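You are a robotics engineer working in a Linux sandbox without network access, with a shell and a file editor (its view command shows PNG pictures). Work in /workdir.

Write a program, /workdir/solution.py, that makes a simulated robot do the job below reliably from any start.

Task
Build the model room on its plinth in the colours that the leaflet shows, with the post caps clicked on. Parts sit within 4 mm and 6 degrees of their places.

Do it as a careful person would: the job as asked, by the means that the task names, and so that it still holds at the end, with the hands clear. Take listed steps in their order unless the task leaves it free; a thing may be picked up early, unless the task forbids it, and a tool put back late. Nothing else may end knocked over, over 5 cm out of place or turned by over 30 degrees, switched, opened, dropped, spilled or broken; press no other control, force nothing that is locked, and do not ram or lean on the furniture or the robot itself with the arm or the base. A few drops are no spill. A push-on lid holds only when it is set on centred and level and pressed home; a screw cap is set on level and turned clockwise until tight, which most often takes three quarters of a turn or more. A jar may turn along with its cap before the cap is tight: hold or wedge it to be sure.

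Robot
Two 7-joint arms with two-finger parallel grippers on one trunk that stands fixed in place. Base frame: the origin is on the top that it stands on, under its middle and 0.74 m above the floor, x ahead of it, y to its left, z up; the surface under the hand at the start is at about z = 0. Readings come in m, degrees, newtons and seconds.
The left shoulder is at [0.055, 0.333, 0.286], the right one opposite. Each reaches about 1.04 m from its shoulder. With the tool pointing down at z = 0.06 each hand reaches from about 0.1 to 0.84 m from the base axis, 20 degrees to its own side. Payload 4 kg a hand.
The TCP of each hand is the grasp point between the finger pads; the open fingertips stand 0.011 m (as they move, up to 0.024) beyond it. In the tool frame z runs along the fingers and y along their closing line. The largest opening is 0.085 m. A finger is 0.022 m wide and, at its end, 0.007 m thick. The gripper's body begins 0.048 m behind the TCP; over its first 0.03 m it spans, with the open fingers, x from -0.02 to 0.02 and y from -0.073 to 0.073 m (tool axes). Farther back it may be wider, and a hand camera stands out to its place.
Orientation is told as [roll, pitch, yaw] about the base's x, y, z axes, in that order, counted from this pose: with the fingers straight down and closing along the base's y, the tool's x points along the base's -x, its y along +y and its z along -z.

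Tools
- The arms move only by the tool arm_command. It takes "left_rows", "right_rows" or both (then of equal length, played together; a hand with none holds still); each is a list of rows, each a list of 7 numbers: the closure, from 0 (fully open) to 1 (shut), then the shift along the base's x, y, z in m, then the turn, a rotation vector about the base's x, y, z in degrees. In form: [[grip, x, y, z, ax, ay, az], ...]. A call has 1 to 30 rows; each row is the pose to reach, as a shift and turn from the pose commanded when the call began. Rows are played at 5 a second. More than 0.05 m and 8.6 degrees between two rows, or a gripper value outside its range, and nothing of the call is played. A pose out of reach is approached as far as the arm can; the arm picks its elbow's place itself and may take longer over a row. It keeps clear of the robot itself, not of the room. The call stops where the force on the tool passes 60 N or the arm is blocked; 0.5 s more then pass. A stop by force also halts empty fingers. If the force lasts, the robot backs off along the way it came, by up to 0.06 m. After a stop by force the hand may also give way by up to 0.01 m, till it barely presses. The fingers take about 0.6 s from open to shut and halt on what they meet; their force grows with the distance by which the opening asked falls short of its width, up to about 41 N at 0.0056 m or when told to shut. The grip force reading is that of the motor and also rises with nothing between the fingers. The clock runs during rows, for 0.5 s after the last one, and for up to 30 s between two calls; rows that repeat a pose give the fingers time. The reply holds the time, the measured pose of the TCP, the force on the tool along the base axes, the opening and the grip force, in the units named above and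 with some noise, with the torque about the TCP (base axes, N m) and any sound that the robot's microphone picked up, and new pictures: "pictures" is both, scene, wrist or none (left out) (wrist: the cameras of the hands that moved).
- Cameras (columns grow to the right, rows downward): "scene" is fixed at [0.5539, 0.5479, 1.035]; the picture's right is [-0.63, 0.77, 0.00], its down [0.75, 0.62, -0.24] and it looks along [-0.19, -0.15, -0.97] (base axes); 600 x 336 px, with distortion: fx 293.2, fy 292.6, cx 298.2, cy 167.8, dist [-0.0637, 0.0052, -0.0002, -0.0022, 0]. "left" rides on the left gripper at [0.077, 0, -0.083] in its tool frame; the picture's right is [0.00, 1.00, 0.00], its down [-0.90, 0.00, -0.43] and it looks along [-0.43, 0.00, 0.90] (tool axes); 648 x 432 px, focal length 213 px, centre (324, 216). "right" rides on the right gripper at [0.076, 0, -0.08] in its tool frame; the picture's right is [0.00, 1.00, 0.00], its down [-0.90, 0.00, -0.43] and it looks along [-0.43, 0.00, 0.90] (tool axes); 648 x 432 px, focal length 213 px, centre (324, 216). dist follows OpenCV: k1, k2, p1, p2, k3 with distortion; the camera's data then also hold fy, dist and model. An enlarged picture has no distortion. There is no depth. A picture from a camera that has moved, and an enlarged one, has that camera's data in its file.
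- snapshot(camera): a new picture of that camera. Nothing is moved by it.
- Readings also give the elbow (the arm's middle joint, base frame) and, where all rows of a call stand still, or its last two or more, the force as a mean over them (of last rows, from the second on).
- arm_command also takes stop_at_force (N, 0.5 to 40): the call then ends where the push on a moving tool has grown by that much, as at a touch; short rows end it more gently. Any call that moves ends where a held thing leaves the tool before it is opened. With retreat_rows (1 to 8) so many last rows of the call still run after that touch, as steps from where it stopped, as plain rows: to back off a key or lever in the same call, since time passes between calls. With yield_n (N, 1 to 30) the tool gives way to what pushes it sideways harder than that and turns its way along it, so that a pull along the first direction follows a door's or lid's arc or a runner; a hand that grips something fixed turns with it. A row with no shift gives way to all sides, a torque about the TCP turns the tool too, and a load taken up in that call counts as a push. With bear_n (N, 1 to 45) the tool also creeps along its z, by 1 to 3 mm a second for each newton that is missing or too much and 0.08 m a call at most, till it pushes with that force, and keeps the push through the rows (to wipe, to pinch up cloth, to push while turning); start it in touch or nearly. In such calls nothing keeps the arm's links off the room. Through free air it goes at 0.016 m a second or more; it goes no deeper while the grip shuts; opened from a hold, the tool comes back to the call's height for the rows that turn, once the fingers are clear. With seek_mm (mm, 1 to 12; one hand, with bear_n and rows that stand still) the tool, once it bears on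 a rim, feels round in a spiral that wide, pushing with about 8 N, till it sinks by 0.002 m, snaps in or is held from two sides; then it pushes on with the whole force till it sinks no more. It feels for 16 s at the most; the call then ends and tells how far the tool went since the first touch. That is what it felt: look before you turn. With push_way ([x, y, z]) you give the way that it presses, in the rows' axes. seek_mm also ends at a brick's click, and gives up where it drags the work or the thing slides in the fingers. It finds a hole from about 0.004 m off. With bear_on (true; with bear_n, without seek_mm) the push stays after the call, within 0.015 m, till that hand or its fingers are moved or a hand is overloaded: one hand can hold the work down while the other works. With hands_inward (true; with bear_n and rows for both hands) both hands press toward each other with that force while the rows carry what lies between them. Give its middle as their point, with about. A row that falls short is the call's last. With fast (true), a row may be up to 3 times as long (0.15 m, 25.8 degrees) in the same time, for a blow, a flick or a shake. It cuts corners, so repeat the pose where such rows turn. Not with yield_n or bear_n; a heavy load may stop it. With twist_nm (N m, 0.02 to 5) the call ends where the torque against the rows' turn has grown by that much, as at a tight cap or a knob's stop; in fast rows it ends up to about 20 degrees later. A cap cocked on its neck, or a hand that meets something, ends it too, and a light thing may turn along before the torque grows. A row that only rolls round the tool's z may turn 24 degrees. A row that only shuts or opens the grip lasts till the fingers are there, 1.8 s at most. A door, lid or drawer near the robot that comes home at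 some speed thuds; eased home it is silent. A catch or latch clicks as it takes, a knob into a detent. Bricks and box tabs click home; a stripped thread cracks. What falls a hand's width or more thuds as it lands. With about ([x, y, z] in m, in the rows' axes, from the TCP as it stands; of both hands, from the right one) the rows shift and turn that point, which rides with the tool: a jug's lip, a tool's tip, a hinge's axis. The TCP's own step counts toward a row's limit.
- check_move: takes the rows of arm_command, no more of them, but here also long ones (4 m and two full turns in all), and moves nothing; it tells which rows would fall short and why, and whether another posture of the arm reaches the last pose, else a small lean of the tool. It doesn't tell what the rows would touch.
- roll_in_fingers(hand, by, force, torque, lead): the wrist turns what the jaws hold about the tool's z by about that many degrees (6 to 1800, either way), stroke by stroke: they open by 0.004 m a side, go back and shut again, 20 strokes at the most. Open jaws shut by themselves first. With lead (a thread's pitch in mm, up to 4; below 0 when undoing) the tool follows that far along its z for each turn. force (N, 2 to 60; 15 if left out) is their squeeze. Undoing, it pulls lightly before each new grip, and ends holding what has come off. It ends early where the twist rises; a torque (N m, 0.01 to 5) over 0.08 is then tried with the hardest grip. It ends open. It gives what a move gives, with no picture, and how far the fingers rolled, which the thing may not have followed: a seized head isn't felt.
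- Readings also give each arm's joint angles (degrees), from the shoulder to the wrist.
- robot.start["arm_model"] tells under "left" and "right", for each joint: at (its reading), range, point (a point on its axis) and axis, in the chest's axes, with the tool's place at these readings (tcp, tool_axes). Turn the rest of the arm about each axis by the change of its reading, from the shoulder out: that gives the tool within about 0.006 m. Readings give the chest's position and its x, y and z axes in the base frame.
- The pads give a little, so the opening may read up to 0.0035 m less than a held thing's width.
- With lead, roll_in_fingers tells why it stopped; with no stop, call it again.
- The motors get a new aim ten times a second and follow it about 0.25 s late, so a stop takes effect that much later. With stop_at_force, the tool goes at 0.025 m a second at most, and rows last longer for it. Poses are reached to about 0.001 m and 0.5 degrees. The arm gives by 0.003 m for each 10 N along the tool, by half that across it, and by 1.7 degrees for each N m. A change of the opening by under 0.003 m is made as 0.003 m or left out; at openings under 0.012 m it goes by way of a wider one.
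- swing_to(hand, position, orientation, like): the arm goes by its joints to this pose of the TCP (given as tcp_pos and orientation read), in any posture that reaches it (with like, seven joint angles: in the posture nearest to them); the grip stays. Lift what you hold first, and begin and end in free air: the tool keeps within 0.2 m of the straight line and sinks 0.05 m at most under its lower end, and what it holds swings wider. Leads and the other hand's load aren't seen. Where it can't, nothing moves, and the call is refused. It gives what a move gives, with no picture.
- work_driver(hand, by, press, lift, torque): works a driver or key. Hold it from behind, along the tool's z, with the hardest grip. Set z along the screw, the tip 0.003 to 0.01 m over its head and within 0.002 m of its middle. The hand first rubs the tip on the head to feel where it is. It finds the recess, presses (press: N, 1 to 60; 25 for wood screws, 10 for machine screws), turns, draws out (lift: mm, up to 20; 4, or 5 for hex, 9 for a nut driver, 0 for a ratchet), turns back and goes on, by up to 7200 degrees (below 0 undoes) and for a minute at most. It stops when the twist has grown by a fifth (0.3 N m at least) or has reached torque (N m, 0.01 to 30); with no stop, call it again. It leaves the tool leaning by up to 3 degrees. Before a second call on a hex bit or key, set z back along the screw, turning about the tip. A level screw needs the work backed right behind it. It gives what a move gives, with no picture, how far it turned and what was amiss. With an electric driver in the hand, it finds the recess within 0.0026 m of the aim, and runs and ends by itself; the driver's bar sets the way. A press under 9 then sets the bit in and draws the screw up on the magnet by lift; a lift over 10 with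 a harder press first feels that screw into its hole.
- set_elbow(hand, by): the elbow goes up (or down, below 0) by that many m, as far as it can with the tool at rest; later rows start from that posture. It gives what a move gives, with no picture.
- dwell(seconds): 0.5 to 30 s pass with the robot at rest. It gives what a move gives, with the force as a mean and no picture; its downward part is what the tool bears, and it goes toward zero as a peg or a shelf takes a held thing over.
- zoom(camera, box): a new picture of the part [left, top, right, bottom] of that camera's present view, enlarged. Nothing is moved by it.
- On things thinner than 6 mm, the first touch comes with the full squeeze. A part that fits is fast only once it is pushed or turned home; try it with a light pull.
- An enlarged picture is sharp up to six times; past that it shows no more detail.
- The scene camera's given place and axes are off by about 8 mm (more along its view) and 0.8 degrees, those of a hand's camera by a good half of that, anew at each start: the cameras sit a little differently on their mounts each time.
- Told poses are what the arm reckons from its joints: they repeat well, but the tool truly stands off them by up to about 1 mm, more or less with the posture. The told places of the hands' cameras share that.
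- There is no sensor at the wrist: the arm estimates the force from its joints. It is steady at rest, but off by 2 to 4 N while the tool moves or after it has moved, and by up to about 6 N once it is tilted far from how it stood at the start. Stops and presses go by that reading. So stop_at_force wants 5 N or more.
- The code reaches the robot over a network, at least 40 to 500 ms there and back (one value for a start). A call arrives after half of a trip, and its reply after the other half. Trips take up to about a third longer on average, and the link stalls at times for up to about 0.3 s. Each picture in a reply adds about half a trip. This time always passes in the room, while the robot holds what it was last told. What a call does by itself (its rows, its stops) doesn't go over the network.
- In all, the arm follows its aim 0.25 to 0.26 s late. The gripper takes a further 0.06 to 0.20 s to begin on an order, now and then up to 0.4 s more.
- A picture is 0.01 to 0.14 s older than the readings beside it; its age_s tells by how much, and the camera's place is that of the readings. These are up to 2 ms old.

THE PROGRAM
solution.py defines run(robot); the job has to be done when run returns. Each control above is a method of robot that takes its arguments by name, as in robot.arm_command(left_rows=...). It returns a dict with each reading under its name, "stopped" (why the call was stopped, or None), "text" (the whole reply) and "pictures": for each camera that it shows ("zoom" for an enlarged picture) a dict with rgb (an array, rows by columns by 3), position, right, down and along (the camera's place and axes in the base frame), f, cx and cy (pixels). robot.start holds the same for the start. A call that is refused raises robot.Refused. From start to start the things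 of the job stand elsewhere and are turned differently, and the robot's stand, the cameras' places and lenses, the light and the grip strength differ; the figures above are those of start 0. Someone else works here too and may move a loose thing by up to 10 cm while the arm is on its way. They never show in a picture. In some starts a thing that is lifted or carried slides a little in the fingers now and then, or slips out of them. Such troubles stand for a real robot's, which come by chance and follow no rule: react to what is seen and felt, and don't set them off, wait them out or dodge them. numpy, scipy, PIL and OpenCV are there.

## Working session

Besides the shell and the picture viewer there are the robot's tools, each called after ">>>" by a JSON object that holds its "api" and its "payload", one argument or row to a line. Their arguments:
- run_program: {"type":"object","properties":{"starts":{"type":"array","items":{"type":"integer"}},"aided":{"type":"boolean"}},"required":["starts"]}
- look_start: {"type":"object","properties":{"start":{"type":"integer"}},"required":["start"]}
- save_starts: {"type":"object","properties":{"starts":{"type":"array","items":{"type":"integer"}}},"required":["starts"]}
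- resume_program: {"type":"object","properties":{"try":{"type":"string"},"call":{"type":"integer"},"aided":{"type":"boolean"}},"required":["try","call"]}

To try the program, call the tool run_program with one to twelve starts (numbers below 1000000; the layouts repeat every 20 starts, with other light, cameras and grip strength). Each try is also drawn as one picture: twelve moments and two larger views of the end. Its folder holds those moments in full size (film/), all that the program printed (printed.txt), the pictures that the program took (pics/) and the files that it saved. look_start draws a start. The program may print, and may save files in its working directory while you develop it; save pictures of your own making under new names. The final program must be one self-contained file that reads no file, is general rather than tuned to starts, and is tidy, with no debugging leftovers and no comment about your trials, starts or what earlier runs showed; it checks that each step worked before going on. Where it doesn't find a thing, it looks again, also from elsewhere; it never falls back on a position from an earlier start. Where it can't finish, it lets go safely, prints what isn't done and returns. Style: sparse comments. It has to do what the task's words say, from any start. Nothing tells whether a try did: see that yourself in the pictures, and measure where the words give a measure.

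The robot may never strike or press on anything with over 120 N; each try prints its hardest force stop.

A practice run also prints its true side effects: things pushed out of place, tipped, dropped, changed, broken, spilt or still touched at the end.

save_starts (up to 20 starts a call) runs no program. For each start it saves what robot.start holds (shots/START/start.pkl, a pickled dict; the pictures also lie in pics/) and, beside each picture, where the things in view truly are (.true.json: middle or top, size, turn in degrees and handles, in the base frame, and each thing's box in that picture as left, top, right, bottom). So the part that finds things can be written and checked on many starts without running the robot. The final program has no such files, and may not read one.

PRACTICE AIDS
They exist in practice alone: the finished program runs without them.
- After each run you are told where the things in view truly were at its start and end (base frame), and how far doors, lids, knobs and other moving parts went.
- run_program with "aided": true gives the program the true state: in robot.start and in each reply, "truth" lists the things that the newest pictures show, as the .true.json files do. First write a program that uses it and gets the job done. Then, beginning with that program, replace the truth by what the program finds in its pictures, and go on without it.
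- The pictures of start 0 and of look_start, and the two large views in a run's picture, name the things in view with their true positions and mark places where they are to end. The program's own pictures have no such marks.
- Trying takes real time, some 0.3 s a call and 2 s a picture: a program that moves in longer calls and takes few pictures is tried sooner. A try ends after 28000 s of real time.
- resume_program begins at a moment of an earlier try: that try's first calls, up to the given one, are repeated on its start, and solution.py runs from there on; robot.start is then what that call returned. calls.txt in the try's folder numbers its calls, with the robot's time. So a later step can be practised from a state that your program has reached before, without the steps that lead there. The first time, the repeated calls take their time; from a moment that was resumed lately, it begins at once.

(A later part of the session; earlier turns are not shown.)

```bash
cd /workdir && sed -n 26,150p dev/src/p3*
```

```text
        return [int(v) for v in (*corner, *np.round(corner + size))]


def ramp(v, zero, one):
    return np.clip((v - zero) / (one - zero), 0, 1)


def sample(image, pixels):
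    at = pixels.astype(np.float32).reshape(-1, 1, 2)
    parts = [cv2.remap(image, at[i:i + 30000], None, cv2.INTER_LINEAR, borderMode=cv2.BORDER_REPLICATE)
             for i in range(0, len(at), 30000)]
    return np.concatenate(parts or [np.zeros((0, 1) + image.shape[2:])]).reshape(pixels.shape[:-1] + image.shape[2:])


class View:
    def __init__(self, picture, camera, hand=None):
        self.camera, self.hand = camera, hand or Boxes()
        self.told, self.rgb = told_pose(picture), np.asarray(picture['rgb'])
        self.f = np.array([picture['f'], picture.get('fy', picture['f'])])
        self.centre = np.array([picture['cx'], picture['cy']]) - 0.5
        self.size = np.array(self.rgb.shape[1::-1])
        self.lens = list(picture['dist']) if picture.get('dist') is not None else None
        self.maps = {}

    @property
    def pose(self):
        return self.told @ self.camera.error

    @property
    def eye(self):
        return self.pose[:3, 3]

    def project(self, points, margin=1):
        """The pixels of the points, and whether they lie in the picture."""
        q = apply(inv(self.pose), points)
        flat = q[..., :2] / np.maximum(q[..., 2:], 1e-3)
        inside = q[..., 2] > 0.02
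        if self.lens:
            r2 = (flat ** 2).sum(-1, keepdims=True)
            inside &= r2[..., 0] < 2.5
            flat = flat * (1 + self.lens[0] * r2 + self.lens[1] * r2 ** 2)
        pixels = self.centre + self.f * flat
        return pixels, inside & np.all((pixels >= margin) & (pixels <= self.size - 1 - margin), -1)

    def smooth(self):
        if 'rgb' not in self.maps:
            rgb = cv2.GaussianBlur(self.rgb.astype(np.float32), (0, 0), 0.8) * self.camera.balance
            red = rgb[..., 0][tint(rgb, 'wood') > 0.5]
            exposure = np.clip(np.percentile(red, 70) / 170, 0.7, 1.3) if len(red) > 5000 else 1
            self.maps['rgb'] = rgb / np.float32(exposure)
        return self.maps['rgb']

    def tint(self, colour):
        """How much each pixel looks like that colour, from 0 to 1."""
        if colour not in self.maps:
            self.maps[colour] = tint(self.smooth(), colour).astype(np.float32)
        return self.maps[colour]

    def cover(self, boxes):
        """The pixels that the boxes cover."""
        mask = np.zeros(self.rgb.shape[:2], np.uint8)
        for corners in boxes.corners():
            pixels = np.clip(self.project(corners)[0], -1e4, 1e4)
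            if (apply(inv(self.pose), corners)[:, 2] > 0).all():
                cv2.fillConvexPoly(mask, cv2.convexHull(pixels.round().astype(np.int32)), 1)
        return mask > 0


# Lowest and highest hue, their tolerance, lowest and highest saturation.
HUES = {'pink': (-12, 12, 9, 0.21, 0.55), 'green': (105, 158, 16, 0.21, 0.6), 'blue': (208, 238, 9, 0.34, 0.8),
        'grey': (205, 235, 12, 0.14, 0.24), 'wood': (24, 40, 4, 0.24, 0.6), 'table': (33.5, 40, 2, 0.2, 0.52),
        'tray': (24, 31.8, 2, 0.3, 0.65)}


def tint(rgb, colour):
    hue, saturation, value = cv2.split(cv2.cvtColor(rgb, cv2.COLOR_RGB2HSV))
    hue = (hue + 60) % 360 - 60

    def band(low, high, soft):
        return ramp(hue, low - soft, low) * ramp(hue, high + soft, high)

    if colour == 'white':
        warmth = (rgb[..., 0] - rgb[..., 2]) / (value + 1)
        pale = ramp(saturation + 0.001 * np.minimum(value, 190), 0.385, 0.305)
        return pale * ramp(value + 600 * np.clip(warmth, -0.1, 0.13), 115, 150)
    if colour in ('gold', 'yellow'):
        rich = ramp(saturation + 0.03 * (hue - 30), 0.68, 0.82) * ramp(value, 30, 55)
        shine = np.maximum(ramp(saturation, 0.3, 0.42), ramp(value, 190, 220) * (colour == 'gold'))
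        return rich * shine * band(27 if colour == 'gold' else 40, 60, 5)
    low, high, soft, faint, strong = HUES[colour]
    return (band(low, high, soft) * ramp(saturation, faint - 0.08, faint) * ramp(saturation, strong + 0.08, strong)
            * ramp(value, 14, 26))


def share_seen(views, colour, points, screens):
    """For each point, the share of the views that see it in which it has the colour."""
    yes, seen = 0, 0
    for view in views:
        pixels, inside = view.project(points)
        clear = inside * sample((~view.cover(screens + view.hand.grown(2 * MM))).astype(np.float32), pixels)
        yes, seen = yes + clear * sample(view.tint(colour), pixels), seen + clear
    return yes / (seen + 0.05)


def balance_on_plinth(views, plinth):
    points = apply(plinth, np.array([p for t in range(-55, 56, 5) for p in ((t, 78, 22), (-78, t, 22))]) * MM)
    seen = [sample(view.rgb, pixels[inside]) for view in views for pixels, inside in [view.project(points)]]
    white = np.median(np.vstack(seen), 0)
    views[0].camera.balance = (white.mean() / white).astype(np.float32)
    for view in views:
        view.maps.clear()


# ---------------------------------------------------------------- fitting a shape to pictures

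def visible_edges(shape, pose, view, screens):
    """Edge samples in sight: own point, pixel, outward normal, gain per metre of shift, and whether the colour ends."""
    eye = apply(inv(pose), view.eye)
    point, tangent, face1, face2, sort = np.split(shape.edges, [3, 6, 9, 12], 1)
    sort, sight = sort[:, 0], unit(eye - point)
    lit1, lit2 = (sight * face1).sum(1), (sight * face2).sum(1)
    rim = (lit1 > 0) != (lit2 > 0)
    keep = np.where(sort == MARK, lit2 > 0.2, rim | ((sort != SMOOTH) & (np.minimum(lit1, lit2) > 0.1)))
    keep &= np.abs((sight * tangent).sum(1)) < 0.95
    keep &= view.project(apply(pose, point), 4)[1]
```

```bash
cd /workdir && cat dev/src/p4* dev/src/p5*
```

```text
# ---------------------------------------------------------------- the arms

class Link:
    """The robot with its latest readings."""

    def __init__(self, robot):
        self.robot, self.now, self.clicks = robot, dict(robot.start), 0

    def call(self, tool, **arguments):
        try:
            reply = getattr(self.robot, tool)(**arguments)
        except self.robot.Refused as refusal:
            raise Trouble(f'{tool} was refused: {refusal}') from refusal
        if 'left_tcp_pos' in reply:
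            self.now = reply
        self.clicks += any(sound in str(reply.get('heard')) for sound in ('snap', 'click'))
        return reply


def split_pose(R):
    """Tool axes as a lean (a rotation vector) and a yaw."""
    lean = swing(-Z, R[:, 2])
    return rotvec(lean), heading(lean.T @ R @ DOWN @ X)


def join_pose(lean, yaw):
    return turn(lean, np.linalg.norm(lean)) @ tool_down(yaw)


class Arm:
    def __init__(self, link, side):
        self.link, self.side = link, side
        start = link.robot.start
        model = start['arm_model'][side]
        joints = np.array(model['point']) + start['chest position']
        self.shoulder = np.array([*joints[0, :2], joints[1, 2]])
        self.upper, self.fore = np.linalg.norm(joints[3] - joints[1]), np.linalg.norm(joints[5] - joints[3])
        self.wrist = np.linalg.norm(np.array(model['tcp']) - model['point'][5])
        self.aim, self.settled = self.pose, 1
        self.opening, self.holding = WIDE_OPEN, False
        self.camera = Camera(start['pictures'][side], self.pose)
        self.rigid = wrist_boxes() + CAMERA_HOUSING.at(self.camera.mount)
        self.rigid_skin = self.rigid.skin(14 * MM)
        self.skins = {}

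    def reading(self, name):
        return np.array(self.link.now[f'{self.side}_{name}'], float)

    @property
    def pose(self):
        R = Rotation.from_euler('xyz', self.reading('orientation'), degrees=True).as_matrix()
        return frame(self.reading('tcp_pos'), R @ DOWN)

    @property
    def width(self):
        return float(self.reading('grip_width'))

    def front(self):
        """The fingers and the palm as they stand."""
        return (finger_boxes(self.width) + palm_boxes(self.width)).at(self.pose)

    def skin(self, opening):
        """Points on the fingers, and on the rest of the hand."""
        key = round(opening / MM)
        if key not in self.skins:
            self.skins[key] = (finger_boxes(key * MM).skin(4.5 * MM),
                               np.vstack([palm_boxes(key * MM).skin(10 * MM), self.rigid_skin]))
        return self.skins[key]

    def radius(self, p):
        return np.linalg.norm((p - self.shoulder)[:2])

    def azimuth(self, p):
        return heading(p - self.shoulder)

    def posture(self, T):
        """With the elbow up: the bend of the elbow and wrist, the last joint's angle and the elbow's place."""
        tool = T[:3, 2]
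        reach = T[:3, 3] - self.wrist * tool - self.shoulder
        d = np.linalg.norm(reach)
        bend = np.degrees(np.arccos(np.clip((d * d - self.upper ** 2 - self.fore ** 2) / (2 * self.upper * self.fore), -1, 1)))
        rise = np.arccos(np.clip((d * d + self.upper ** 2 - self.fore ** 2) / (2 * d * self.upper), -1, 1))
        hinge = unit(np.cross(Z, reach))
        elbow = self.upper * (np.cos(rise) * reach + np.sin(rise) * np.cross(reach, hinge)) / d
        forearm = unit(reach - elbow)
        axis = unit(np.cross(forearm, tool) + 0.25 * hinge)
        roll = np.degrees(np.arctan2(-axis @ T[:3, 0], -axis @ T[:3, 1]))
        return bend, angle(forearm, tool), roll, self.shoulder + elbow

    def ease(self, T):
        """Degrees left to the nearest joint limit; below 0 the pose is out of reach."""
        bend, flex, roll, _ = self.posture(T)
        return min(2 * (141.5 - bend), bend - 18, 112 - flex, 163 - abs(roll))

    def rows(self, poses):
        closure = 1.0 if self.holding else 1 - self.opening / WIDE_OPEN
        return [[float(v) for v in (closure, *(T[:3, 3] - self.aim[:3, 3]), *rotvec(T[:3, :3] @ self.aim[:3, :3].T))]
                for T in poses]

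    def line(self, goals, step=0.04):
        return [T for a, b in zip([self.aim, *goals], goals) for T in steps(a, b, step)]

    def play(self, poses, **options):
        """Plays the poses; False where the arm was stopped."""
        while poses:
            count = 30
            for i, T in enumerate(poses[:30]):
                if gap(self.aim, T)[1] > 165:
                    count = i
                    break
            batch, poses, begun = poses[:count], poses[count:], self.aim
            reply = self.link.call('arm_command', **{f'{self.side}_rows': self.rows(batch)}, pictures='none', **options)
            self.track(reply, begun, batch, 'bear_n' in options)
            if self.holding and (self.width < 3 * MM or 'left the tool' in str(reply['stopped'])):
                self.holding, self.opening = False, self.width
                raise Dropped('the part slipped out of the fingers')
            if reply['stopped']:
                return False
        return True

    def track(self, reply, begun, batch, pressing):
        """Keeps an estimate of the commanded pose, which the rows count from."""
        pose = self.pose
        if "row's line" in str(reply['stopped']):
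            along = [blend(a, b, t) for a, b in zip([begun] + batch, batch) for t in np.linspace(0, 1, 21)]
            self.aim, self.settled = min(along, key=lambda T: np.linalg.norm(T[:3, 3] - pose[:3, 3])), 1
        elif reply['stopped'] or pressing or np.any(np.greater(gap(pose, batch[-1]), (4 * MM, 2))):
            self.aim, self.settled = pose, 0
        elif np.linalg.norm(self.reading('wrist_force')) > 5.5:
            self.aim = batch[-1]
        else:
            self.settled += 1
            self.aim = blend(batch[-1], pose, max(0.25, 1 / self.settled))

    def move(self, *goals, step=0.04, **options):
        return self.play(self.line(goals, step), **options)

    def reach(self, *goals, step=0.04, **options):
        """Moves and makes sure that the hand got there."""
        if not self.move(*goals, step=step, **options) or np.any(np.greater(gap(self.pose, goals[-1]), (5 * MM, 3))):
            raise Trouble(f'the {self.side} hand did not get where it was sent')

    def feel(self, goal, force, step=0.004):
        """Moves slowly; False where it meets something first."""
        return self.move(goal, step=step, stop_at_force=force)

    def touch(self, goal):
        """Goes down to the goal; True where it comes to bear on something first."""
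        for _ in range(4):
            if self.feel(goal, 7) and self.pose[2, 3] < goal[2, 3] + 2 * MM:
                return False
            height = self.pose[2, 3]
            self.move(shifted(self.aim, -2 * MM * Z))
            if height - self.pose[2, 3] < 1.2 * MM:
                break
        return True

    def sink(self, goals):
        """Goes down by way of the goals; False once the hand lags, which shows a touch sooner than the force does."""
        lag = 0.0
        for i, goal in enumerate(goals):
            height, asked = self.pose[2, 3], self.aim[2, 3] - goal[2, 3]
            free = self.feel(goal, 9)
            lag += (i > 0) * (asked - height + self.pose[2, 3])
            if not free or lag > 1.3 * MM:
                return False
        return True

    def seek(self):
        self.play([self.aim] * 2, bear_n=12, seek_mm=3, push_way=[0, 0, -1])

    def tip(self):
        return apply(self.pose, fingertip(self.width) * Z)

    def press(self, force, over):
        """Pushes down from a touch, up to that force or a click, with the fingertips kept over a point.

        The arm gives sideways under load, so each step steers it back. Returns how high the fingertips stood at the end.
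        """
        start, clicks = shifted(self.aim, (over - self.tip()) * (1, 1, 0)), self.link.clicks
        for _ in range(24):
            aside = np.clip(0.7 * (over - self.tip()), -MM, MM) + self.aim[:3, 3] - start[:3, 3]
            goal = shifted(start, np.r_[np.clip(aside[:2], -8 * MM, 8 * MM), self.aim[2, 3] - start[2, 3] - 2.5 * MM])
            if not self.play([goal]):
                break
            self.aim = goal
            if self.link.clicks > clicks or self.reading('wrist_force')[2] > force:
                break
        height = self.tip()[2]
        self.move(start, shifted(start, 0.025 * Z), step=0.008)
        return height

    def open(self, opening):
        if self.holding or abs(opening - self.opening) > 2 * MM:
            self.opening, self.holding = min(opening, WIDE_OPEN), False
            self.play([self.aim])

    def grip(self):
        self.opening = 0.0
        self.play([self.aim])
        self.holding = self.width > 3 * MM
        return self.width

    def route(self, start, goal, winding):
        """A straight way that keeps off the arm's own column, with the yaw wound the given way."""
        (lean0, yaw0), (lean1, yaw1) = split_pose(start[:3, :3]), split_pose(goal[:3, :3])
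        twist = wrap(yaw1 - yaw0)
        twist -= winding * 360 * np.sign(twist)
        n = int(np.ceil(max(gap(start, goal)[0] / 0.036, np.hypot(twist, np.linalg.norm(lean1 - lean0)) / 7.6, 1)))
        nearest = min(self.radius(start[:3, 3]), self.radius(goal[:3, 3]), 0.27)
        poses = []
        for t in np.arange(1, n + 1) / n:
            p = start[:3, 3] + t * (goal[:3, 3] - start[:3, 3])
            p = p + bearing(self.azimuth(p)) * max(0.0, nearest - self.radius(p))
            poses.append(frame(p, join_pose(lean0 + t * (lean1 - lean0), yaw0 + t * twist)))
        return poses

    def winding(self, start, goal):
        """0 or 1: the way round that keeps the last joint off its stop."""
        joint = self.reading('joint angles')[6] * (1 if self.side == 'left' else -1)
        first = self.posture(start)[2]
        if abs(first) > 120 and abs(joint) > 100 and gap(start, self.aim)[1] < 30 and first * joint < 0:
            first -= 360 * np.sign(first)
        ends = []
        for winding in (0, 1):
            rolls = [first] + [self.posture(T)[2] for T in self.route(start, goal, winding)[::-3][::-1]]
            ends.append(abs(np.unwrap(rolls, period=360)[-1]))
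        return int(ends[1] < ends[0])

    def raise_elbow(self):
        low = self.posture(self.pose)[3][2] - self.reading('elbow')[2]
        if low > 0.05:
            self.link.call('set_elbow', hand=self.side, by=float(low))
            self.settled = 0


# ---------------------------------------------------------------- choosing how to hold a part

TRAY = 8 * MM


def cheapest(options):
    return min(options, key=lambda option: option[0], default=(np.inf, None))


class Room:
    """What a hand has to keep clear of: boxes, the table, and patches of tray near the work."""

    def __init__(self, boxes, trays=()):
        self.boxes = boxes
        self.trays = cKDTree(trays) if len(trays) else None

    def around(self, point):
        room = Room(self.boxes.near(point, 0.4))
        room.trays = self.trays
        return room

    def height(self, points):
        above = points[:, 2].copy()
        low = above < TRAY + 4 * MM
        if self.trays and low.any():
            above[low] -= TRAY * (self.trays.query(points[low, :2])[0] < 2.5 * MM)
        return above.min()

    def distance(self, points, limit=0.03):
        low, high = points.min(0) - limit, points.max(0) + limit
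        extent = np.einsum('nij,nj->ni', np.abs(self.boxes.R), self.boxes.half)
        least = limit
        for i in np.flatnonzero(np.all((self.boxes.centre + extent > low) & (self.boxes.centre - extent < high), 1)):
            near = points[np.all(np.abs(points - self.boxes.centre[i]) < extent[i] + least, 1)]
            if len(near):
                least = min(least, Boxes(self.boxes.centre[i], self.boxes.half[i], self.boxes.R[i]).distance(near).min())
        return least

    def strain(self, arm, T, opening, way=Z, rises=(0, 0.02, 0.05)):
        """The cost of bringing the hand to this pose along the way; infinite where it cannot be there."""
        ease = arm.ease(T)
        if ease < 1:
            return np.inf
        fingers, body = (apply(T, points) for points in arm.skin(opening))
        if self.height(fingers) < 1.2 * MM or body[:, 2].min() < 12 * MM:
            return np.inf
        slack = 1.0
        for rise in rises:
            slack = min(slack, 2 * (self.distance(fingers + rise * way) - 1.2 * MM), self.distance(body + rise * way) - 5 * MM)
            if slack < 0:
                return np.inf
        ease = min(ease, arm.ease(shifted(T, 0.1 * way)))
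        if ease < 1:
            return np.inf
        return (2 * np.exp(-slack / (4 * MM)) + 2 * np.exp(-ease / 6) + 2 * ramp(body[:, 2].min(), 0.05, 0.012)
                + (angle(T[:3, 2], -Z) / 30) ** 2)


class Grip:
    def __init__(self, shape, R, spot, bite, width):
        self.width, self.across = width * MM, abs(R[2, 1]) > 0.5
        tip = fingertip(self.width)
        self.tool = frame(np.array(spot) * MM + (bite * MM - tip) * R[:, 2], R)
        pad = np.array([(x, self.width / 2 - 1.2 * MM, z) for x in np.arange(-10, 11, 2) * MM
                        for z in tip - np.arange(0.5, 37, 1) * MM])
        self.touch = np.count_nonzero(shape.boxes.distance(apply(self.tool, pad)) < 0)
        self.cost = 0.0


@functools.cache
def grips(shape):
    """Ways to hold the shape, best first; its flips give the others."""
    length, thickness, height = shape.size / MM
    pitches = [p * s for p in (0, 5, 10, 15, 20, 25, 32, 40, 48, 56) for s in (1, -1)][1:]
    steep = [p * s for p in range(65, 160, 10) for s in (1, -1)]
    if shape is CAP:
        ways = itertools.product(pitches + steep, [(0, 0, -2)], (7.5, 6, 4.5, 3, 1.5, 0, -1.5))
    elif shape is POST:
        ways = itertools.product(pitches + steep[:8], [(0, 0, z) for z in (44, 20, 0)], (24, 16, 9, 5, 2))
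    elif shape is RAIL:
        ways = itertools.product(pitches[:15], [(x, 0, 0) for x in (0, -15, 15, -30, 30)], (5, 3.5, 2, 0.5, -1, -2.5))
    else:
        spots = [(x, 0, height / 2 - 12) for x in (0, -12, 12, -25, 25, -45, 45)]
        ways = list(itertools.product(pitches + steep[:6], spots, (18, 11, 4, 0) if shape.kind == 'wall' else (13, 10, 4, 1, -2)))
        ways += itertools.product((150, 165, 180, 195, 210), [(0, 0, 12 - height / 2)], (10, 4))
    found = [Grip(shape, tool_down(0, pitch), spot, bite, thickness) for pitch, spot, bite in ways]
    if length > 100:
        ways = itertools.product((0, 180), pitches[:11], (0, -18, 18, -45, 45), (9, 6, 4.5, 3, 1.6, 0.5, -1.5, -3.3))
        found += [Grip(shape, turn(X, 90) @ tool_down(yaw, pitch), (x, 0, 0), bite, height) for yaw, pitch, x, bite in ways]
    for across in (False, True):
        family = [grip for grip in found if grip.across == across and grip.touch]
        for grip in family:
            share = grip.touch / max(other.touch for other in family)
            middle = grip.tool[:3, 3] + 0.012 * grip.tool[:3, 2]
            lever = abs(middle[0]) / {'wall': 0.004, 'dado': 0.008}.get(shape.kind, 0.025)
            grip.cost = -3 * np.log(share) + lever + (shape is POST) * abs(middle[2] - 0.032) / 0.04
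    return sorted((grip for grip in found if grip.touch > 8), key=lambda grip: grip.cost)


def helper_grips(shape):
    """Holds on an end of a part, with the part upright when the hand is level and its camera is underneath."""
    if shape is POST:
        grip = Grip(shape, axes(Y, X), (0, 0, -42), 10, 22)
    else:
        grip = Grip(shape, axes(Y, X), (-65, 0, 0), 36, shape.size[1] / MM)
    return [flip @ grip.tool for flip in shape.flips]


def approach(T):
    """The way out from a grip: as nearly upward as the pads allow."""
    return unit(Z - T[2, 1] * T[:3, 1])


def choose_touch(arm, room, point):
    """The cheapest (cost, tool pose) with the shut fingertips on the point."""
    options = [frame(point - fingertip(0) * R[:, 2], R) for pitch in (0, -12, 12, -24, 24)
               for R in (tool_down(yaw, pitch) for yaw in range(0, 360, 15))]
    return cheapest((room.strain(arm, shifted(T, 3 * MM * Z), 0) + gap(T, arm.aim)[1] / 180, T) for T in options)


def choose_shift(arm, plinth, clutter, parts):
    """The shortest way for the plinth, clear of the clutter, to where the hand has room over the model and beside it."""
    places = apply(plinth, np.array([T[:3, 3] for _, _, T in STEPS[:5]]))
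    middles = np.reshape([part.pose[:3, 3] * (1, 1, 0) for part in parts], (-1, 3))
    base = PLINTH.boxes.at(plinth)
    clutter = clutter[base.distance(clutter) < 0.21]

    def cost(shift):
        cramped = max(0, *(least - arm.radius(p + shift) for least, p in zip((0.225, 0.225, 0.225, 0.252, 0.252), places)))
        to_model = np.linalg.norm((middles[:, None] - places - shift)[..., :2], axis=2).min(1)
        crowded = np.maximum(0.08 - to_model, 0.042 - base.distance(middles - shift)).clip(0).sum()
        return 5 * cramped + 2 * crowded + np.linalg.norm(shift)

    options = [(cost(np.zeros(3)), np.zeros(3))]
    for degrees in range(-88, 89, 4):
        for shift in np.arange(0.01, 0.2, 0.004)[:, None] * bearing(arm.azimuth(plinth[:3, 3]) + degrees):
            if np.count_nonzero(base.distance(clutter - shift) < 5 * MM) > 2:
                break
            options.append((cost(shift), shift))
    return cheapest(options)[1]


def choose_grip(arm, room, shape, pose, afterwards, shunned):
    """The cheapest (cost, pose of the part, grip, opening) for which afterwards(grip) has a finite cost too."""
    options = []
    for flip in shape.flips:
        for grip in grips(shape):
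            T = pose @ flip @ grip.tool
            if T[2, 2] < -0.5 and abs(T[2, 1]) < 0.8:
                options.append((grip.cost + (np.degrees(np.arccos(min(1, -T[2, 2]))) / 30) ** 2, len(options), flip, grip, T))
    best, later = None, {}
    for bound, _, flip, grip, T in sorted(options):
        if best and bound >= best[0]:
            break
        if later.get(grip, 0) + bound >= (best[0] if best else np.inf):
            continue
        cost, opening = min((room.strain(arm, T, opening, approach(T)) + extra, opening) for extra, opening in (
            (0, min(grip.width + 16 * MM, WIDE_OPEN)), (1, grip.width + 8 * MM)))
        if cost == np.inf or room.height(apply(T, arm.skin(grip.width)[0])) < 1.2 * MM:
            continue
        if grip not in later:
            later[grip] = afterwards(grip)
        cost += grip.cost + later[grip] + sum(3.0 for S in shunned if np.all(np.less(gap(S, T), (12 * MM, 25))))
        if cost < (best[0] if best else np.inf):
            best = cost, pose @ flip, grip, opening
    return best
```

```bash
cd /workdir && cat dev/src/p6*
```

```text
# ---------------------------------------------------------------- looking round the table

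LOOKOUT = 0.205
BORDER = Boxes.spans((-95, 95, 61, 95, 0, 22), (-95, -61, -95, 95, 0, 22), (87, 95, -95, 95, 0, 22), (-95, 95, -95, -87, 0, 22))
ON_TABLE = leeway((25, 25, 0.4), (0.05, 0.05, 8))
FINE = (3, 2, 1.2, 1.2)


def outline(shape, pose, margin):
    return Boxes((0, 0, 0), shape.size / 2 + margin).at(pose).corners()[0]


def level_grid(middle, reach, step, height):
    ticks = np.arange(-reach, reach, step)
    return np.stack(np.meshgrid(ticks + middle[0], ticks + middle[1], [height]), -1)[:, :, 0]


def levelled(pose):
    """The pose, turned so that its axis nearest to the vertical is vertical."""
    axis = pose[:3, np.abs(pose[2, :3]).argmax()]
    return turned(pose, swing(axis, Z * np.sign(axis[2])), pose[:3, 3])


class Bench:
    """The arms, and what is known of the plinth and the parts."""

    def __init__(self, robot):
        self.link = Link(robot)
        self.arm, self.helper = Arm(self.link, 'left'), Arm(self.link, 'right')
        self.plinth = None
        self.built, self.loose, self.leads = {}, [], []
        self.stands, self.other_hand, self.trays = Boxes(), Boxes(), ()
        self.held, self.sweeps, self.overview = None, 0, []

    def look(self, points=None, arm=None):
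        arm = arm or self.arm
        if points is None:
            picture = self.link.call('snapshot', camera=arm.side)['pictures'][arm.side]
        else:
            picture = self.link.call('zoom', camera=arm.side, box=arm.camera.frame_box(arm.pose, points))['pictures']['zoom']
        return View(picture, arm.camera, arm.front())

    def structure(self, without=None):
        return sum((shape.boxes.at(self.plinth @ T) for name, (shape, T) in self.built.items() if name != without), Boxes())

    def screens(self, without=None):
        """All known things but the plinth and one loose or built part."""
        return sum((thing.shape.boxes.at(thing.pose) for thing in self.loose if thing is not without),
                   self.structure(without) + self.other_hand)

    def room(self, without=None):
        boxes = self.stands
        for arm in (self.arm, self.helper):
            boxes += sum((Boxes(arm.shoulder * (1, 1, 0.5), (0.06, 0.025, 0.2), turn(Z, a)) for a in range(0, 180, 45)), Boxes())
        if self.plinth is not None:
            boxes += PLINTH.boxes.at(self.plinth) + self.screens(without)
        return Room(boxes, self.trays)

    def travel(self, goal, arm=None):
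        """Up, across at the lowest clear height, and down to the goal."""
        arm = arm or self.arm
        start, winding = arm.aim, arm.winding(arm.aim, goal)
        distance, degrees = gap(start, goal)
        if distance < 0.012 and degrees < 6:
            return arm.reach(goal)
        points = np.vstack([skin[::2] for skin in arm.skin(max(arm.opening, arm.width))])
        if self.held and arm is self.arm:
            part = apply(self.held[1], self.held[0].skin)
            points = np.vstack([points, part, part - 0.015 * goal[2, :3]])
        height, room = max(start[2, 3], goal[2, 3]), self.room()
        route = arm.route(*(shifted(T, (height - T[2, 3]) * Z) for T in (start, goal)), winding)
        lift, floor = 0.0, 0.08 if np.linalg.norm((start - goal)[:2, 3]) > 0.06 else 0.03
        for T in route:
            low = apply(T, points)
            low = low[low[:, 2] < min(low[:, 2].min() + 0.15, 0.2)]
            while len(low) and lift < 0.3 and (low[:, 2].min() + lift < floor or room.distance(low + lift * Z) < 0.012):
                lift += 0.01
        route = [shifted(T, lift * Z) for T in route]
        arm.move(shifted(start, (height + lift - start[2, 3]) * Z), *route, goal)
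        if np.any(np.greater(gap(arm.pose, goal), (5 * MM, 3))):
            raise Trouble(f'the {arm.side} hand did not get where it was sent')
        arm.raise_elbow()

    def vantage(self, place, yaw, height=LOOKOUT):
        """The hand over the place, or as near to that as it can be; at yaw 0 the camera is on the far side."""
        arm = self.arm
        out = arm.azimuth(place)
        p = arm.shoulder * (1, 1, 0) + np.clip(arm.radius(place), 0.22, 0.64) * bearing(out) + height * Z
        return frame(p, tool_down(out + 180 + yaw))

    def circle(self, place, points, yaws=(-115, 0, 115), height=LOOKOUT):
        """Views of the points from several sides."""
        views, roll = [], self.arm.posture(self.arm.aim)[2]
        for yaw in sorted(yaws, reverse=roll < 0):
            self.travel(self.vantage(place, yaw, height))
            views.append(self.look(points))
        return views

    def park(self, arm):
        yaw = np.clip(-arm.posture(arm.aim)[2], -120, 120)
        self.travel(frame(arm.shoulder * (1, 1, 0) + (0.3, 0, 0.33), tool_down(180 + yaw)), arm)

    def spot_plinth(self):
        """A first idea of where the plinth is."""
        pictures, arms = self.link.robot.start['pictures'], (self.arm, self.helper)
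        views = [View(pictures[arm.side], arm.camera, arm.front()) for arm in arms]
        views.append(View(pictures['scene'], Camera(pictures['scene'])))
        for out in (0, 30, -30, None):
            guesses = [guess for view in views for guess in plinth_guesses(view) if guess[0] > 0.64]
            if guesses:
                return max(guesses, key=lambda guess: guess[0])[1]
            for arm in arms if out is not None else ():
                self.travel(frame(arm.shoulder * (1, 1, 0) + 0.34 * bearing(out) + 0.3 * Z, tool_down(out + 180)), arm)
            views = [self.look(arm=arm) for arm in arms]
        raise Trouble('the plinth is nowhere in sight')

    def set_up(self):
        """Picks the working arm, finds its camera's true place and colour cast on the plinth, and surveys the table."""
        place = self.spot_plinth()[:3, 3]
        self.arm, self.helper = sorted((self.arm, self.helper), key=lambda arm: arm.radius(place))
        self.park(self.helper)
        for _ in range(4):
            self.travel(self.vantage(place, np.clip(-self.arm.posture(self.arm.aim)[2], -90, 90), 0.27))
            guesses = plinth_guesses(self.look())
            if not guesses:
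                continue
            place = guesses[0][1][:3, 3]
            views = self.circle(place, outline(PLINTH, guesses[0][1], 0.02), (-135, -45, 45, 135))
            fit = Fit(PLINTH, guesses[0][1], views, ON_TABLE, reach=(16, 12, 9, 7, 5) + FINE, camera=self.arm.camera)
            if fit.score > 0.75:
                break
            self.arm.camera.error = np.eye(4)
        else:
            raise Trouble('the plinth could not be measured')
        self.plinth = fit.pose
        balance_on_plinth(views, self.plinth)
        self.sweep(views)

    def sweep(self, plinth_views=()):
        """Looks over the table, each time from other places, and notes where parts seem to be."""
        arm, centre = self.arm, self.plinth[:3, 3]
        span, outward = (54, 63, 45, 72)[self.sweeps % 4], 0.04 * (self.sweeps % 3)
        turns = np.linspace(-span, span, 7) * (1 if wrap(arm.azimuth(arm.aim[:3, 3]) - arm.azimuth(centre)) < 0 else -1)
        self.sweeps += 1
        self.overview = []
        for i, degrees in enumerate(turns):
            radius = max(arm.radius(centre), 0.25) + (0.09 + outward) * (i % 2 == self.sweeps % 2)
            self.travel(self.vantage(arm.shoulder + radius * bearing(arm.azimuth(centre) + degrees), 0, 0.26))
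            self.overview.append(self.look())
        if plinth_views:
            self.plinth = Fit(PLINTH, self.plinth, plinth_views + self.overview, ON_TABLE, reach=FINE, camera=arm.camera).pose
        self.leads = [fit for fit in self.detect(self.overview, centre, 0.5)
                      if fit.quality > 0.25 and 0.09 < arm.radius(fit.pose[:3, 3]) < 0.8 and fit.pose[0, 3] > 0]
        for lead in self.leads:
            if lead.quality > 0.75 and all(gap(lead.pose, thing.pose)[0] > 0.02 for thing in self.loose):
                self.loose.append(lead)

    def clutter(self):
        """Points round the plinth where the last sweep did not show bare table, or where a part lies."""
        cells, plinth = level_grid(self.plinth[:3, 3], 0.52, 4 * MM, 0), PLINTH.boxes.at(self.plinth)
        taken = share_seen(self.overview, 'table', cells, self.screens() + plinth) < 0.3
        cells = cells[ndimage.binary_opening(taken, np.ones((3, 3)))]
        parts = [apply(thing.pose, thing.shape.skin) * (1, 1, 0) for thing in self.loose]
        points = np.vstack([cells[plinth.distance(cells) > 0.012], *parts])
        return points[plinth.distance(points) > 5 * MM]

    def detect(self, views, centre, radius, hints=()):
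        """Fits for all that looks like a loose part, best first."""
        known = self.structure()
        shapes = [shape for shape in PARTS if shape is GREY or any(shape is s and name not in self.built for name, s, _ in STEPS)]
        hull = Hull(views, {shape.colour for shape in shapes}, centre, radius, BORDER.at(self.plinth) + known)
        known += PLINTH.boxes.at(self.plinth)
        things = candidates(hull, shapes) + [[(hint.shape, hint.pose)] for hint in hints if hint.shape in shapes]
        fits = sorted((best_fit(guesses, views, known) for guesses in things), key=lambda fit: -fit.quality)
        kept = []
        for fit in fits:
            taken = sum((other.shape.boxes.at(other.pose) for other in kept), known)
            overlap = np.mean(taken.distance(apply(fit.pose, fit.shape.skin)) < 1 * MM)
            if overlap < 0.45 and (fit.shape is not CAP or taken.distance(fit.pose[None, :3, 3]) > 3 * MM):
                kept.append(fit)
        return kept

    def inspect(self, place, height=LOOKOUT):
        """A close look at the parts round a place."""
        region = np.array([(x, y, z) for x in (-0.11, 0.11) for y in (-0.11, 0.11) for z in (0, 0.1)]) + place * (1, 1, 0)
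        views = self.circle(place, region, height=height)
        self.track_plinth(views, needed=False)
        hints = [thing for thing in self.loose + self.leads if apart(thing.pose, place) < 0.1]
        found = [fit for fit in self.detect(views, place, 0.17, hints) if fit.quality > 0.4]
        self.leads = [lead for lead in self.leads if apart(lead.pose, place) > 0.05]
        self.loose = [thing for thing in self.loose if thing not in hints
                      and all(gap(thing.pose, fit.pose)[0] > 0.02 for fit in found)] + found
        for i, thing in enumerate(self.loose):
            if thing in found:
                self.loose[i] = self.refine(thing, views)
        self.loose = [thing for thing in self.loose if thing.quality > (0.7 if thing.shape is CAP else 0.55) or thing.shape is GREY]
        for thing in self.loose:
            if thing.shape is POST and thing.pose[2, 2] > 0.99 and self.stands.distance(thing.pose[None, :3, 3]) > 0.07:
                self.stands += Boxes.spans((-19, 19, -19, 19, -90, -64)).at(thing.pose)
        cells = level_grid(place, 0.1, 2 * MM, TRAY)
        tray = ndimage.uniform_filter(share_seen(views, 'tray', cells, self.screens()), 3) > 0.6
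        self.trays = cells[ndimage.binary_opening(tray, np.ones((4, 4)))][:, :2]

    def refine(self, thing, views):
        """The part's pose with its neighbours taken into account; level, if that fits as well."""
        screens, shape = self.screens(thing) + PLINTH.boxes.at(self.plinth), thing.shape
        guesses = cap_guesses(thing.pose[:3, 3]) if shape is CAP else [thing.pose]
        free = max((Fit(shape, T, views, leeway(8, 15), screens) for T in guesses),
                   key=lambda fit: fit.quality - angle(fit.pose[:3, 2], Z) / 1000)
        flat = frame(free.pose[:3, 3]) if shape is CAP else levelled(free.pose)
        level = Fit(shape, flat, views, leeway(5, np.where(np.abs(flat[2, :3]) > 0.9, 5, 0.05)), screens, (5,) + FINE)
        return level if level.quality > free.quality - (0.025 if shape is CAP else 0.18) else free

    def track_plinth(self, views, needed=True, held=Boxes()):
        """Follows the plinth, which is loose; True if it is where it was thought to be."""
        fit = Fit(PLINTH, self.plinth, views, ON_TABLE, self.screens() + held, (7, 5) + FINE)
        if fit.score > 0.5 and fit.count > 60:
            if needed or gap(fit.pose, self.plinth)[0] > 2 * MM:
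                self.plinth = fit.pose
            return True
        return False

    def find_plinth(self):
        """Looks for a plinth that has moved, with what stands on it."""
        was = self.plinth
        near = sorted(itertools.product((0, -0.025, 0.025), (0, -0.025, 0.025), (0, -16, 16, -32, 32)), key=np.linalg.norm)
        for yaw, height in ((0, 0.3), (90, 0.33), (-90, 0.33)):
            self.travel(self.vantage(was[:3, 3], yaw, height))
            view = self.look()
            held = self.held[0].boxes.at(self.arm.pose @ self.held[1]) if self.held else Boxes()
            seeds = [was] + [T @ frame(R=turn(Z, a)) for _, T in plinth_guesses(view)[:5] for a in range(0, 360, 90)]
            for x, y, degrees in near:
                for seed in (T for T in seeds if gap(T, was)[0] < 0.25):
                    guess = shifted(seed, (x, y, 0)) @ frame(R=turn(Z, degrees))
                    for reach in ((14, 10, 7, 5, 3), (5,) + FINE):
                        fit = Fit(PLINTH, guess, [view], ON_TABLE, self.structure().at(guess @ inv(was)) + held, reach)
                        guess = fit.pose
                    if fit.score > 0.7 and fit.count > 100 and self.corner_fits(fit.pose, [view], held):
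                        self.plinth = fit.pose
                        return
        raise Trouble('the plinth was not found again')

    def corner_fits(self, pose, views, held):
        """Whether the plinth shows its wide borders where this pose has them, not a quarter turn on."""
        poses = [pose @ frame(R=turn(Z, a)) for a in range(0, 360, 90)]
        scores = [Fit(PLINTH, T, views, ON_TABLE, self.structure().at(T @ inv(self.plinth)) + held, FINE).score for T in poses]
        return np.argmax(scores) == 0
```

```bash
cd /workdir && sed -n 1,270p dev/src/p7*
```

```text
# ---------------------------------------------------------------- building

ASIDES = [frame(np.array([x, y, 0]) * MM, turn(Z, yaw)) for x, y, yaw in (
    (0, 0, 0), (0, 0, 0), (0, 0.8, 0), (0, -0.8, 0), (0.8, 0, 0), (-0.8, 0, 0), (0, 0, 0.6), (0, 0, -0.6))]


def posts_of(target):
    """The names of the posts that a part at this place of the plinth goes between or onto."""
    return [name for name, shape, T in STEPS if shape is POST and np.linalg.norm((T - target)[:2, 3]) < 0.08]


def entry_height(shape, target):
    """How far over its seat a part first meets what it goes into."""
    if shape is POST:
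        return TENON
    return POST_TOP + (shape is CAP) * PEG.size[2] + shape.size[2] / 2 - target[2, 3]


Thing = collections.namedtuple('Thing', 'shape pose')


class Builder(Bench):
    def __init__(self, robot):
        super().__init__(robot)
        self.shunned, self.lost, self.lent, self.released = [], None, None, None
        self.tops = {name: np.r_[T[:2, 3], POST_TOP] for name, shape, T in STEPS if shape is POST}

    def seat(self, shape, target):
        """Where a part ends and where it enters, with the posts standing as they were seen."""
        seat = self.plinth @ target
        entry = shifted(seat, entry_height(shape, target) * Z)
        if shape is not POST:
            tops = [apply(self.plinth, self.tops[name]) for name in posts_of(target)]
            entry[:2, 3] = np.mean(tops, 0)[:2]
            if shape is CAP:
                seat[:2, 3] = entry[:2, 3]
            else:
                entry[:3, :3] = turn(Z, (heading(tops[1] - tops[0]) - heading(seat[:3, 0]) + 90) % 180 - 90) @ seat[:3, :3]
        return seat, entry

    def best_setting(self, shape, target, tool, width):
        """Cost, flip and height of release for putting a part in its place with the tool at this pose on it."""
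        seat = self.seat(shape, target)[0]
        room, best = self.room().around(seat[:3, 3]), (np.inf, None, 0)
        for flip in shape.flips[::2 if shape is CAP else 1]:
            T = seat @ flip @ tool
            if T[2, 2] < -0.6 and abs(T[2, 1]) < 0.2:
                for early in (0, 0.008, 0.016, 0.024, 0.034) if shape.size[0] > 0.1 else (0,):
                    if early / 0.02 < best[0]:
                        cost = room.strain(self.arm, shifted(T, early * Z), width + 8 * MM, rises=(0, 0.015, 0.04, 0.07))
                        best = min(best, (cost + early / 0.02, flip, early), key=lambda option: option[0])
        return best

    def locate(self, shape):
        """A loose part of this shape, freshly seen from close by; one that got lost on the way comes first."""
        for again in range(4):
            tried = []
            known = [fit for fit in self.loose + self.leads
                     if fit.shape is shape or (fit.shape.colour == shape.colour and fit.quality < 0.7)]
            known.sort(key=lambda fit: -fit.quality - (apart(fit.pose, self.plinth[:3, 3]) < 0.12))
            for place in [self.lost] * (self.lost is not None) + [fit.pose[:3, 3] for fit in known]:
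                if len(tried) < 4 and all(np.linalg.norm((place - p)[:2]) > 0.06 for p in tried):
                    tried.append(place)
                    self.inspect(place, LOOKOUT + 0.07 * (again % 2))
                    self.lost = None
                    near = [thing for thing in self.loose
                            if thing.shape is shape and thing.quality > 0.65 and apart(thing.pose, place) < 0.08]
                    if near:
                        return max(near, key=lambda thing: thing.quality - 3 * apart(thing.pose, place))
            if not any(thing.shape is shape and thing.quality > 0.65 for thing in self.loose) or again:
                self.sweep()
        raise Trouble(f'no {shape.colour} {shape.kind} was found')

    def drag(self, T, shift, force):
        """Presses with the shut fingers at this pose and slides what lies under them."""
        arm = self.arm
        arm.opening = 0.0
        self.travel(shifted(T, 0.018 * Z))
        if arm.touch(shifted(T, -0.008 * Z)):
            arm.move(arm.aim, shifted(arm.aim, shift), step=0.005, bear_n=force, push_way=[0, 0, -1])
        arm.move(shifted(arm.aim, 0.04 * Z), step=0.01)

    def pull_plinth(self):
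        """Slides the plinth outward where it stands too near the arm to be worked on."""
        clutter = self.clutter()
        for _ in range(4):
            shift, room = choose_shift(self.arm, self.plinth, clutter, self.loose), self.room()
            if np.linalg.norm(shift) < 0.016:
                return
            spots = [self.plinth[:3, 3] + DECK * Z + ahead * unit(shift) for ahead in (0.075, 0.06, 0.04)]
            cost, T = cheapest((cost + 0.3 * i, T) for i, spot in enumerate(spots) for cost, T in [choose_touch(self.arm, room, spot)])
            if cost == np.inf:
                raise Trouble('the plinth is out of reach')
            self.drag(T, shift, 20)
            self.plinth = shifted(self.plinth, shift)
            self.find_plinth()

    def pick(self, thing, pose, grip, opening, spread=None):
        """Closes the fingers on a part, after a last look at it."""
        arm, shape = self.arm, thing.shape
        T = pose @ grip.tool
        way = approach(T)
        overlap = (apply(pose, shape.skin) @ way).max() - (apply(T, arm.skin(opening)[0]) @ way).min()
        rise = overlap + 0.012
        arm.opening = opening
        self.travel(shifted(T, rise * way))
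        view = self.look(outline(shape, pose, 0.012))
        if spread is None:
            upright = np.abs(pose[2, :3]) > 0.7
            spread = leeway(np.where(upright, 0.5, 4), np.where(upright & (shape is not CAP), 3, 0.3))
        fit = Fit(shape, pose, [view], spread, self.screens(thing) + PLINTH.boxes.at(self.plinth), (6, 4) + FINE)
        if fit.count > 15 and (fit.quality < 0.4 or gap(fit.pose, pose)[0] > 2 * spread[:3].max()):
            raise Trouble(f'the {shape.kind} is not where it was')
        T = fit.pose @ grip.tool
        arm.reach(shifted(T, rise * way))
        self.shunned.append(T)
        if not arm.feel(T, 7) and gap(arm.pose, T)[0] > np.clip(overlap - 4 * MM, 2 * MM, 8 * MM):
            arm.move(shifted(arm.aim, rise * way))
            raise Trouble(f'the fingers met something beside the {shape.kind}')
        if abs(arm.grip() - grip.width + 1 * MM) > 3 * MM:
            arm.open(opening)
            arm.move(shifted(arm.aim, rise * way))
            raise Trouble(f'the fingers did not close on the {shape.kind}')
        self.shunned.pop()
        self.held = shape, inv(arm.pose) @ fit.pose

    def meeting(self, roll=0):
        """The helper's pose when a part changes hands: level, and pointing at the working arm's side."""
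        side = np.sign(self.arm.shoulder[1])
        return frame((self.arm.shoulder[0] + 0.32, 0.1 * side, 0.28), turn(Y, roll) @ axes(-side * X, side * Y))

    def best_handover(self, shape, tool, width):
        """Cost, helper's pose and helper's grip for passing on a part that is held with the tool at this pose on it."""
        options, width_there = [], shape.size[1] + 0.03
        for roll in range(-135, 136, 45):
            H = self.meeting(roll)
            hand = Room((finger_boxes(width_there) + palm_boxes(width_there) + self.helper.rigid).at(H))
            for grip in helper_grips(shape) if self.helper.ease(H) > 5 else ():
                T = H @ inv(grip) @ tool
                if T[2, 2] < -0.6:
                    options.append((hand.strain(self.arm, T, width + 0.016), H, grip))
        return cheapest(options)

    def hand_over(self):
        """Passes the part to the helper, which turns it upright."""
        arm, helper, shape = self.arm, self.helper, self.held[0]
        cost, H, grip = (*self.best_handover(shape, inv(self.held[1]), arm.width), None)[:3]
        if cost == np.inf:
            raise Trouble(f'the {shape.kind} cannot be passed on')
        helper.opening = shape.size[1] + 0.03
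        self.travel(H @ frame(-0.08 * Z), helper)
        self.travel(H @ inv(grip) @ inv(self.held[1]))
        self.measure_hold([self.look(outline(shape, arm.pose @ self.held[1], 0.014))])
        H = arm.pose @ self.held[1] @ grip
        helper.reach(H @ frame(-0.04 * Z))
        helper.feel(H, 7)
        if abs(helper.grip() - shape.size[1] + 1 * MM) > 3 * MM:
            helper.open(WIDE_OPEN / 2 + 0.01)
            raise Trouble(f'the other hand did not get the {shape.kind}')
        self.lent, self.held = (shape, inv(helper.pose) @ arm.pose @ self.held[1]), None
        arm.open(arm.width + 0.014)
        arm.reach(shifted(arm.aim, 0.08 * approach(arm.aim)), step=0.02)

    def take_back(self, target):
        helper, (shape, hold) = self.helper, self.lent
        helper.reach(self.meeting())
        self.other_hand = helper.front() + helper.rigid.at(helper.pose)
        thing = Thing(shape, helper.pose @ hold)
        plan = self.plan_grip(thing, lambda grip: self.best_setting(shape, target, grip.tool, grip.width)[0])
        if not plan:
            raise Trouble(f'the {shape.kind} cannot be taken back')
        self.pick(thing, *plan[1:], leeway((4, 2, 6), (1, 4, 2)) if shape is not POST else leeway((4, 2, 6), (1, 4, 1)))
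        helper.open(helper.width + 0.02)

    def withdraw_helper(self):
        helper = self.helper
        self.lent, self.other_hand = None, Boxes()
        if helper.aim[2, 2] > -0.5:
            helper.open(helper.width + 0.02)
            helper.move(helper.aim @ frame(-0.09 * Z), step=0.02)
            self.park(helper)

    def best_rest(self, tool, width):
        """Cost and tool pose for setting a cap down on the plinth's floor, as nearly upright as can be."""
        room, options = self.room().around(self.plinth[:3, 3]), []
        points = np.vstack([apply(inv(tool), CAP.skin), self.arm.skin(width)[0] - 0.3 * MM])
        for yaw, pitch, spot in itertools.product(range(0, 360, 30), range(-66, 67, 6), (0.015, 0.04)):
            R = tool_down(yaw, pitch)
            tilt = angle(R @ tool[2, :3], Z)
            if tilt < min(100, angle(tool[:3, 2], -Z) - 20):
                place = apply(self.plinth, np.array([spot, -spot, DECK])) - R @ inv(tool)[:3, 3] * (1, 1, 0)
                options.append(((tilt / 18) ** 2, frame(place + (2 * MM - (points @ R[2]).min()) * Z, R)))
        best = np.inf, None
        for cost, T in sorted(options, key=lambda option: option[0]):
            if cost < best[0]:
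                best = cheapest([best, (cost + room.strain(self.arm, T, width + 8 * MM), T)])
        return best

    def set_down(self):
        arm = self.arm
        cost, T = self.best_rest(inv(self.held[1]), arm.width)
        if cost == np.inf:
            raise Trouble('the cap cannot be set down')
        self.travel(shifted(T, 0.02 * Z))
        arm.feel(T, 7)
        self.lost = (arm.pose @ self.held[1])[:3, 3]
        self.let_go()

    def measure_hold(self, views, height=None):
        """Finds how the part sits in the fingers now; it may have slid or swivelled. A touch tells its height."""
        shape, hold = self.held
        tool = self.arm.pose
        pose, closing = tool @ hold, np.abs(hold[1, :3]) > 0.7
        if height is not None:
            pose[2, 3] = height
        upright = np.abs(pose[2, :3]) > 0.7
        spread = leeway(np.where(closing, 1, np.where(upright, 5 if height is None else 0.3, 2.5)), np.where(closing, 5, 0.4))
        fits = []
        for slides, swivels in (((0, 5, 11), (0, -6, 6, -14, 14)), ((0, 8, 16), (0, -10, 10, -22, 22, -32, 32, -44, 44))):
            for slid, swivel in itertools.product(slides if height is None else (0,), swivels):
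                start = shifted(turned(pose, turn(tool[:3, 1], swivel), self.arm.tip() - 0.008 * tool[:3, 2]), -slid * MM * Z)
                fits.append(Fit(shape, start, views, spread, self.structure() + self.other_hand, (4,) + FINE))
            fit = max(fits, key=lambda fit: fit.match - np.dot(gap(fit.pose, pose), (6, 0.004)))
            if fit.match > (0.88 if shape.kind in ('dado', 'wall') else 0.55):
                self.held = shape, inv(tool) @ fit.pose
                return fit
        raise Askew(f'the {shape.kind} has shifted too far in the fingers')

    def measure_pegs(self, names, views, held=Boxes()):
        """Finds the tops of the posts, which may lean in their sockets."""
        for name in names:
            guess = self.plinth @ frame(self.tops[name])
            fit = Fit(PEG, guess, views, leeway((2, 2, 0.1), 0.01), self.screens(name) + held, (4,) + FINE)
            if fit.score > 0.55 and fit.count > 20:
                self.tops[name] = apply(inv(self.plinth), fit.pose[:3, 3])

    def measure_all(self, target, detail, height=None):
        """Looks at the held part and its place together; False if the plinth is not where it was."""
        shape, hold = self.held
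        whole = np.vstack([outline(shape, self.arm.pose @ hold, 0.014), outline(PLINTH, self.plinth, 0)])
        views = [self.look(whole), self.look(detail)]
        self.measure_hold(views, height)
        held = shape.boxes.at(self.arm.pose @ self.held[1]).grown(0.5 * MM)
        if not self.track_plinth(views, held=held):
            return False
        if shape is not POST:
            self.measure_pegs(posts_of(target), views, held)
        return True

    def tool_poses(self, target, flip):
        """The tool with the held part at its seat and at its entry."""
        return [T @ flip @ inv(self.held[1]) for T in self.seat(self.held[0], target)]

    def line_up(self, target, flip):
        """Holds the part over its entry, going by pictures that show both."""
        arm, shape = self.arm, self.held[0]
        for look in range(6):
            hover = ((0.028 if shape is CAP else 0.02) + 0.025 * (look == 0 and shape.size[0] > 0.1)) * Z
            self.travel(shifted(self.tool_poses(target, flip)[1], hover))
            seen = [outline(shape, T, 0.014) for T in (arm.pose @ self.held[1], self.seat(shape, target)[1])]
            if not self.measure_all(target, np.vstack(seen)):
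                self.find_plinth()
                continue
            goal = shifted(self.tool_poses(target, flip)[1], hover)
            if hover[2] < 0.03 and apart(goal, arm.pose[:3, 3]) < 3 * MM and gap(goal, arm.pose)[1] < 2.5:
                return
        raise Trouble(f'the {shape.kind} could not be lined up')
```

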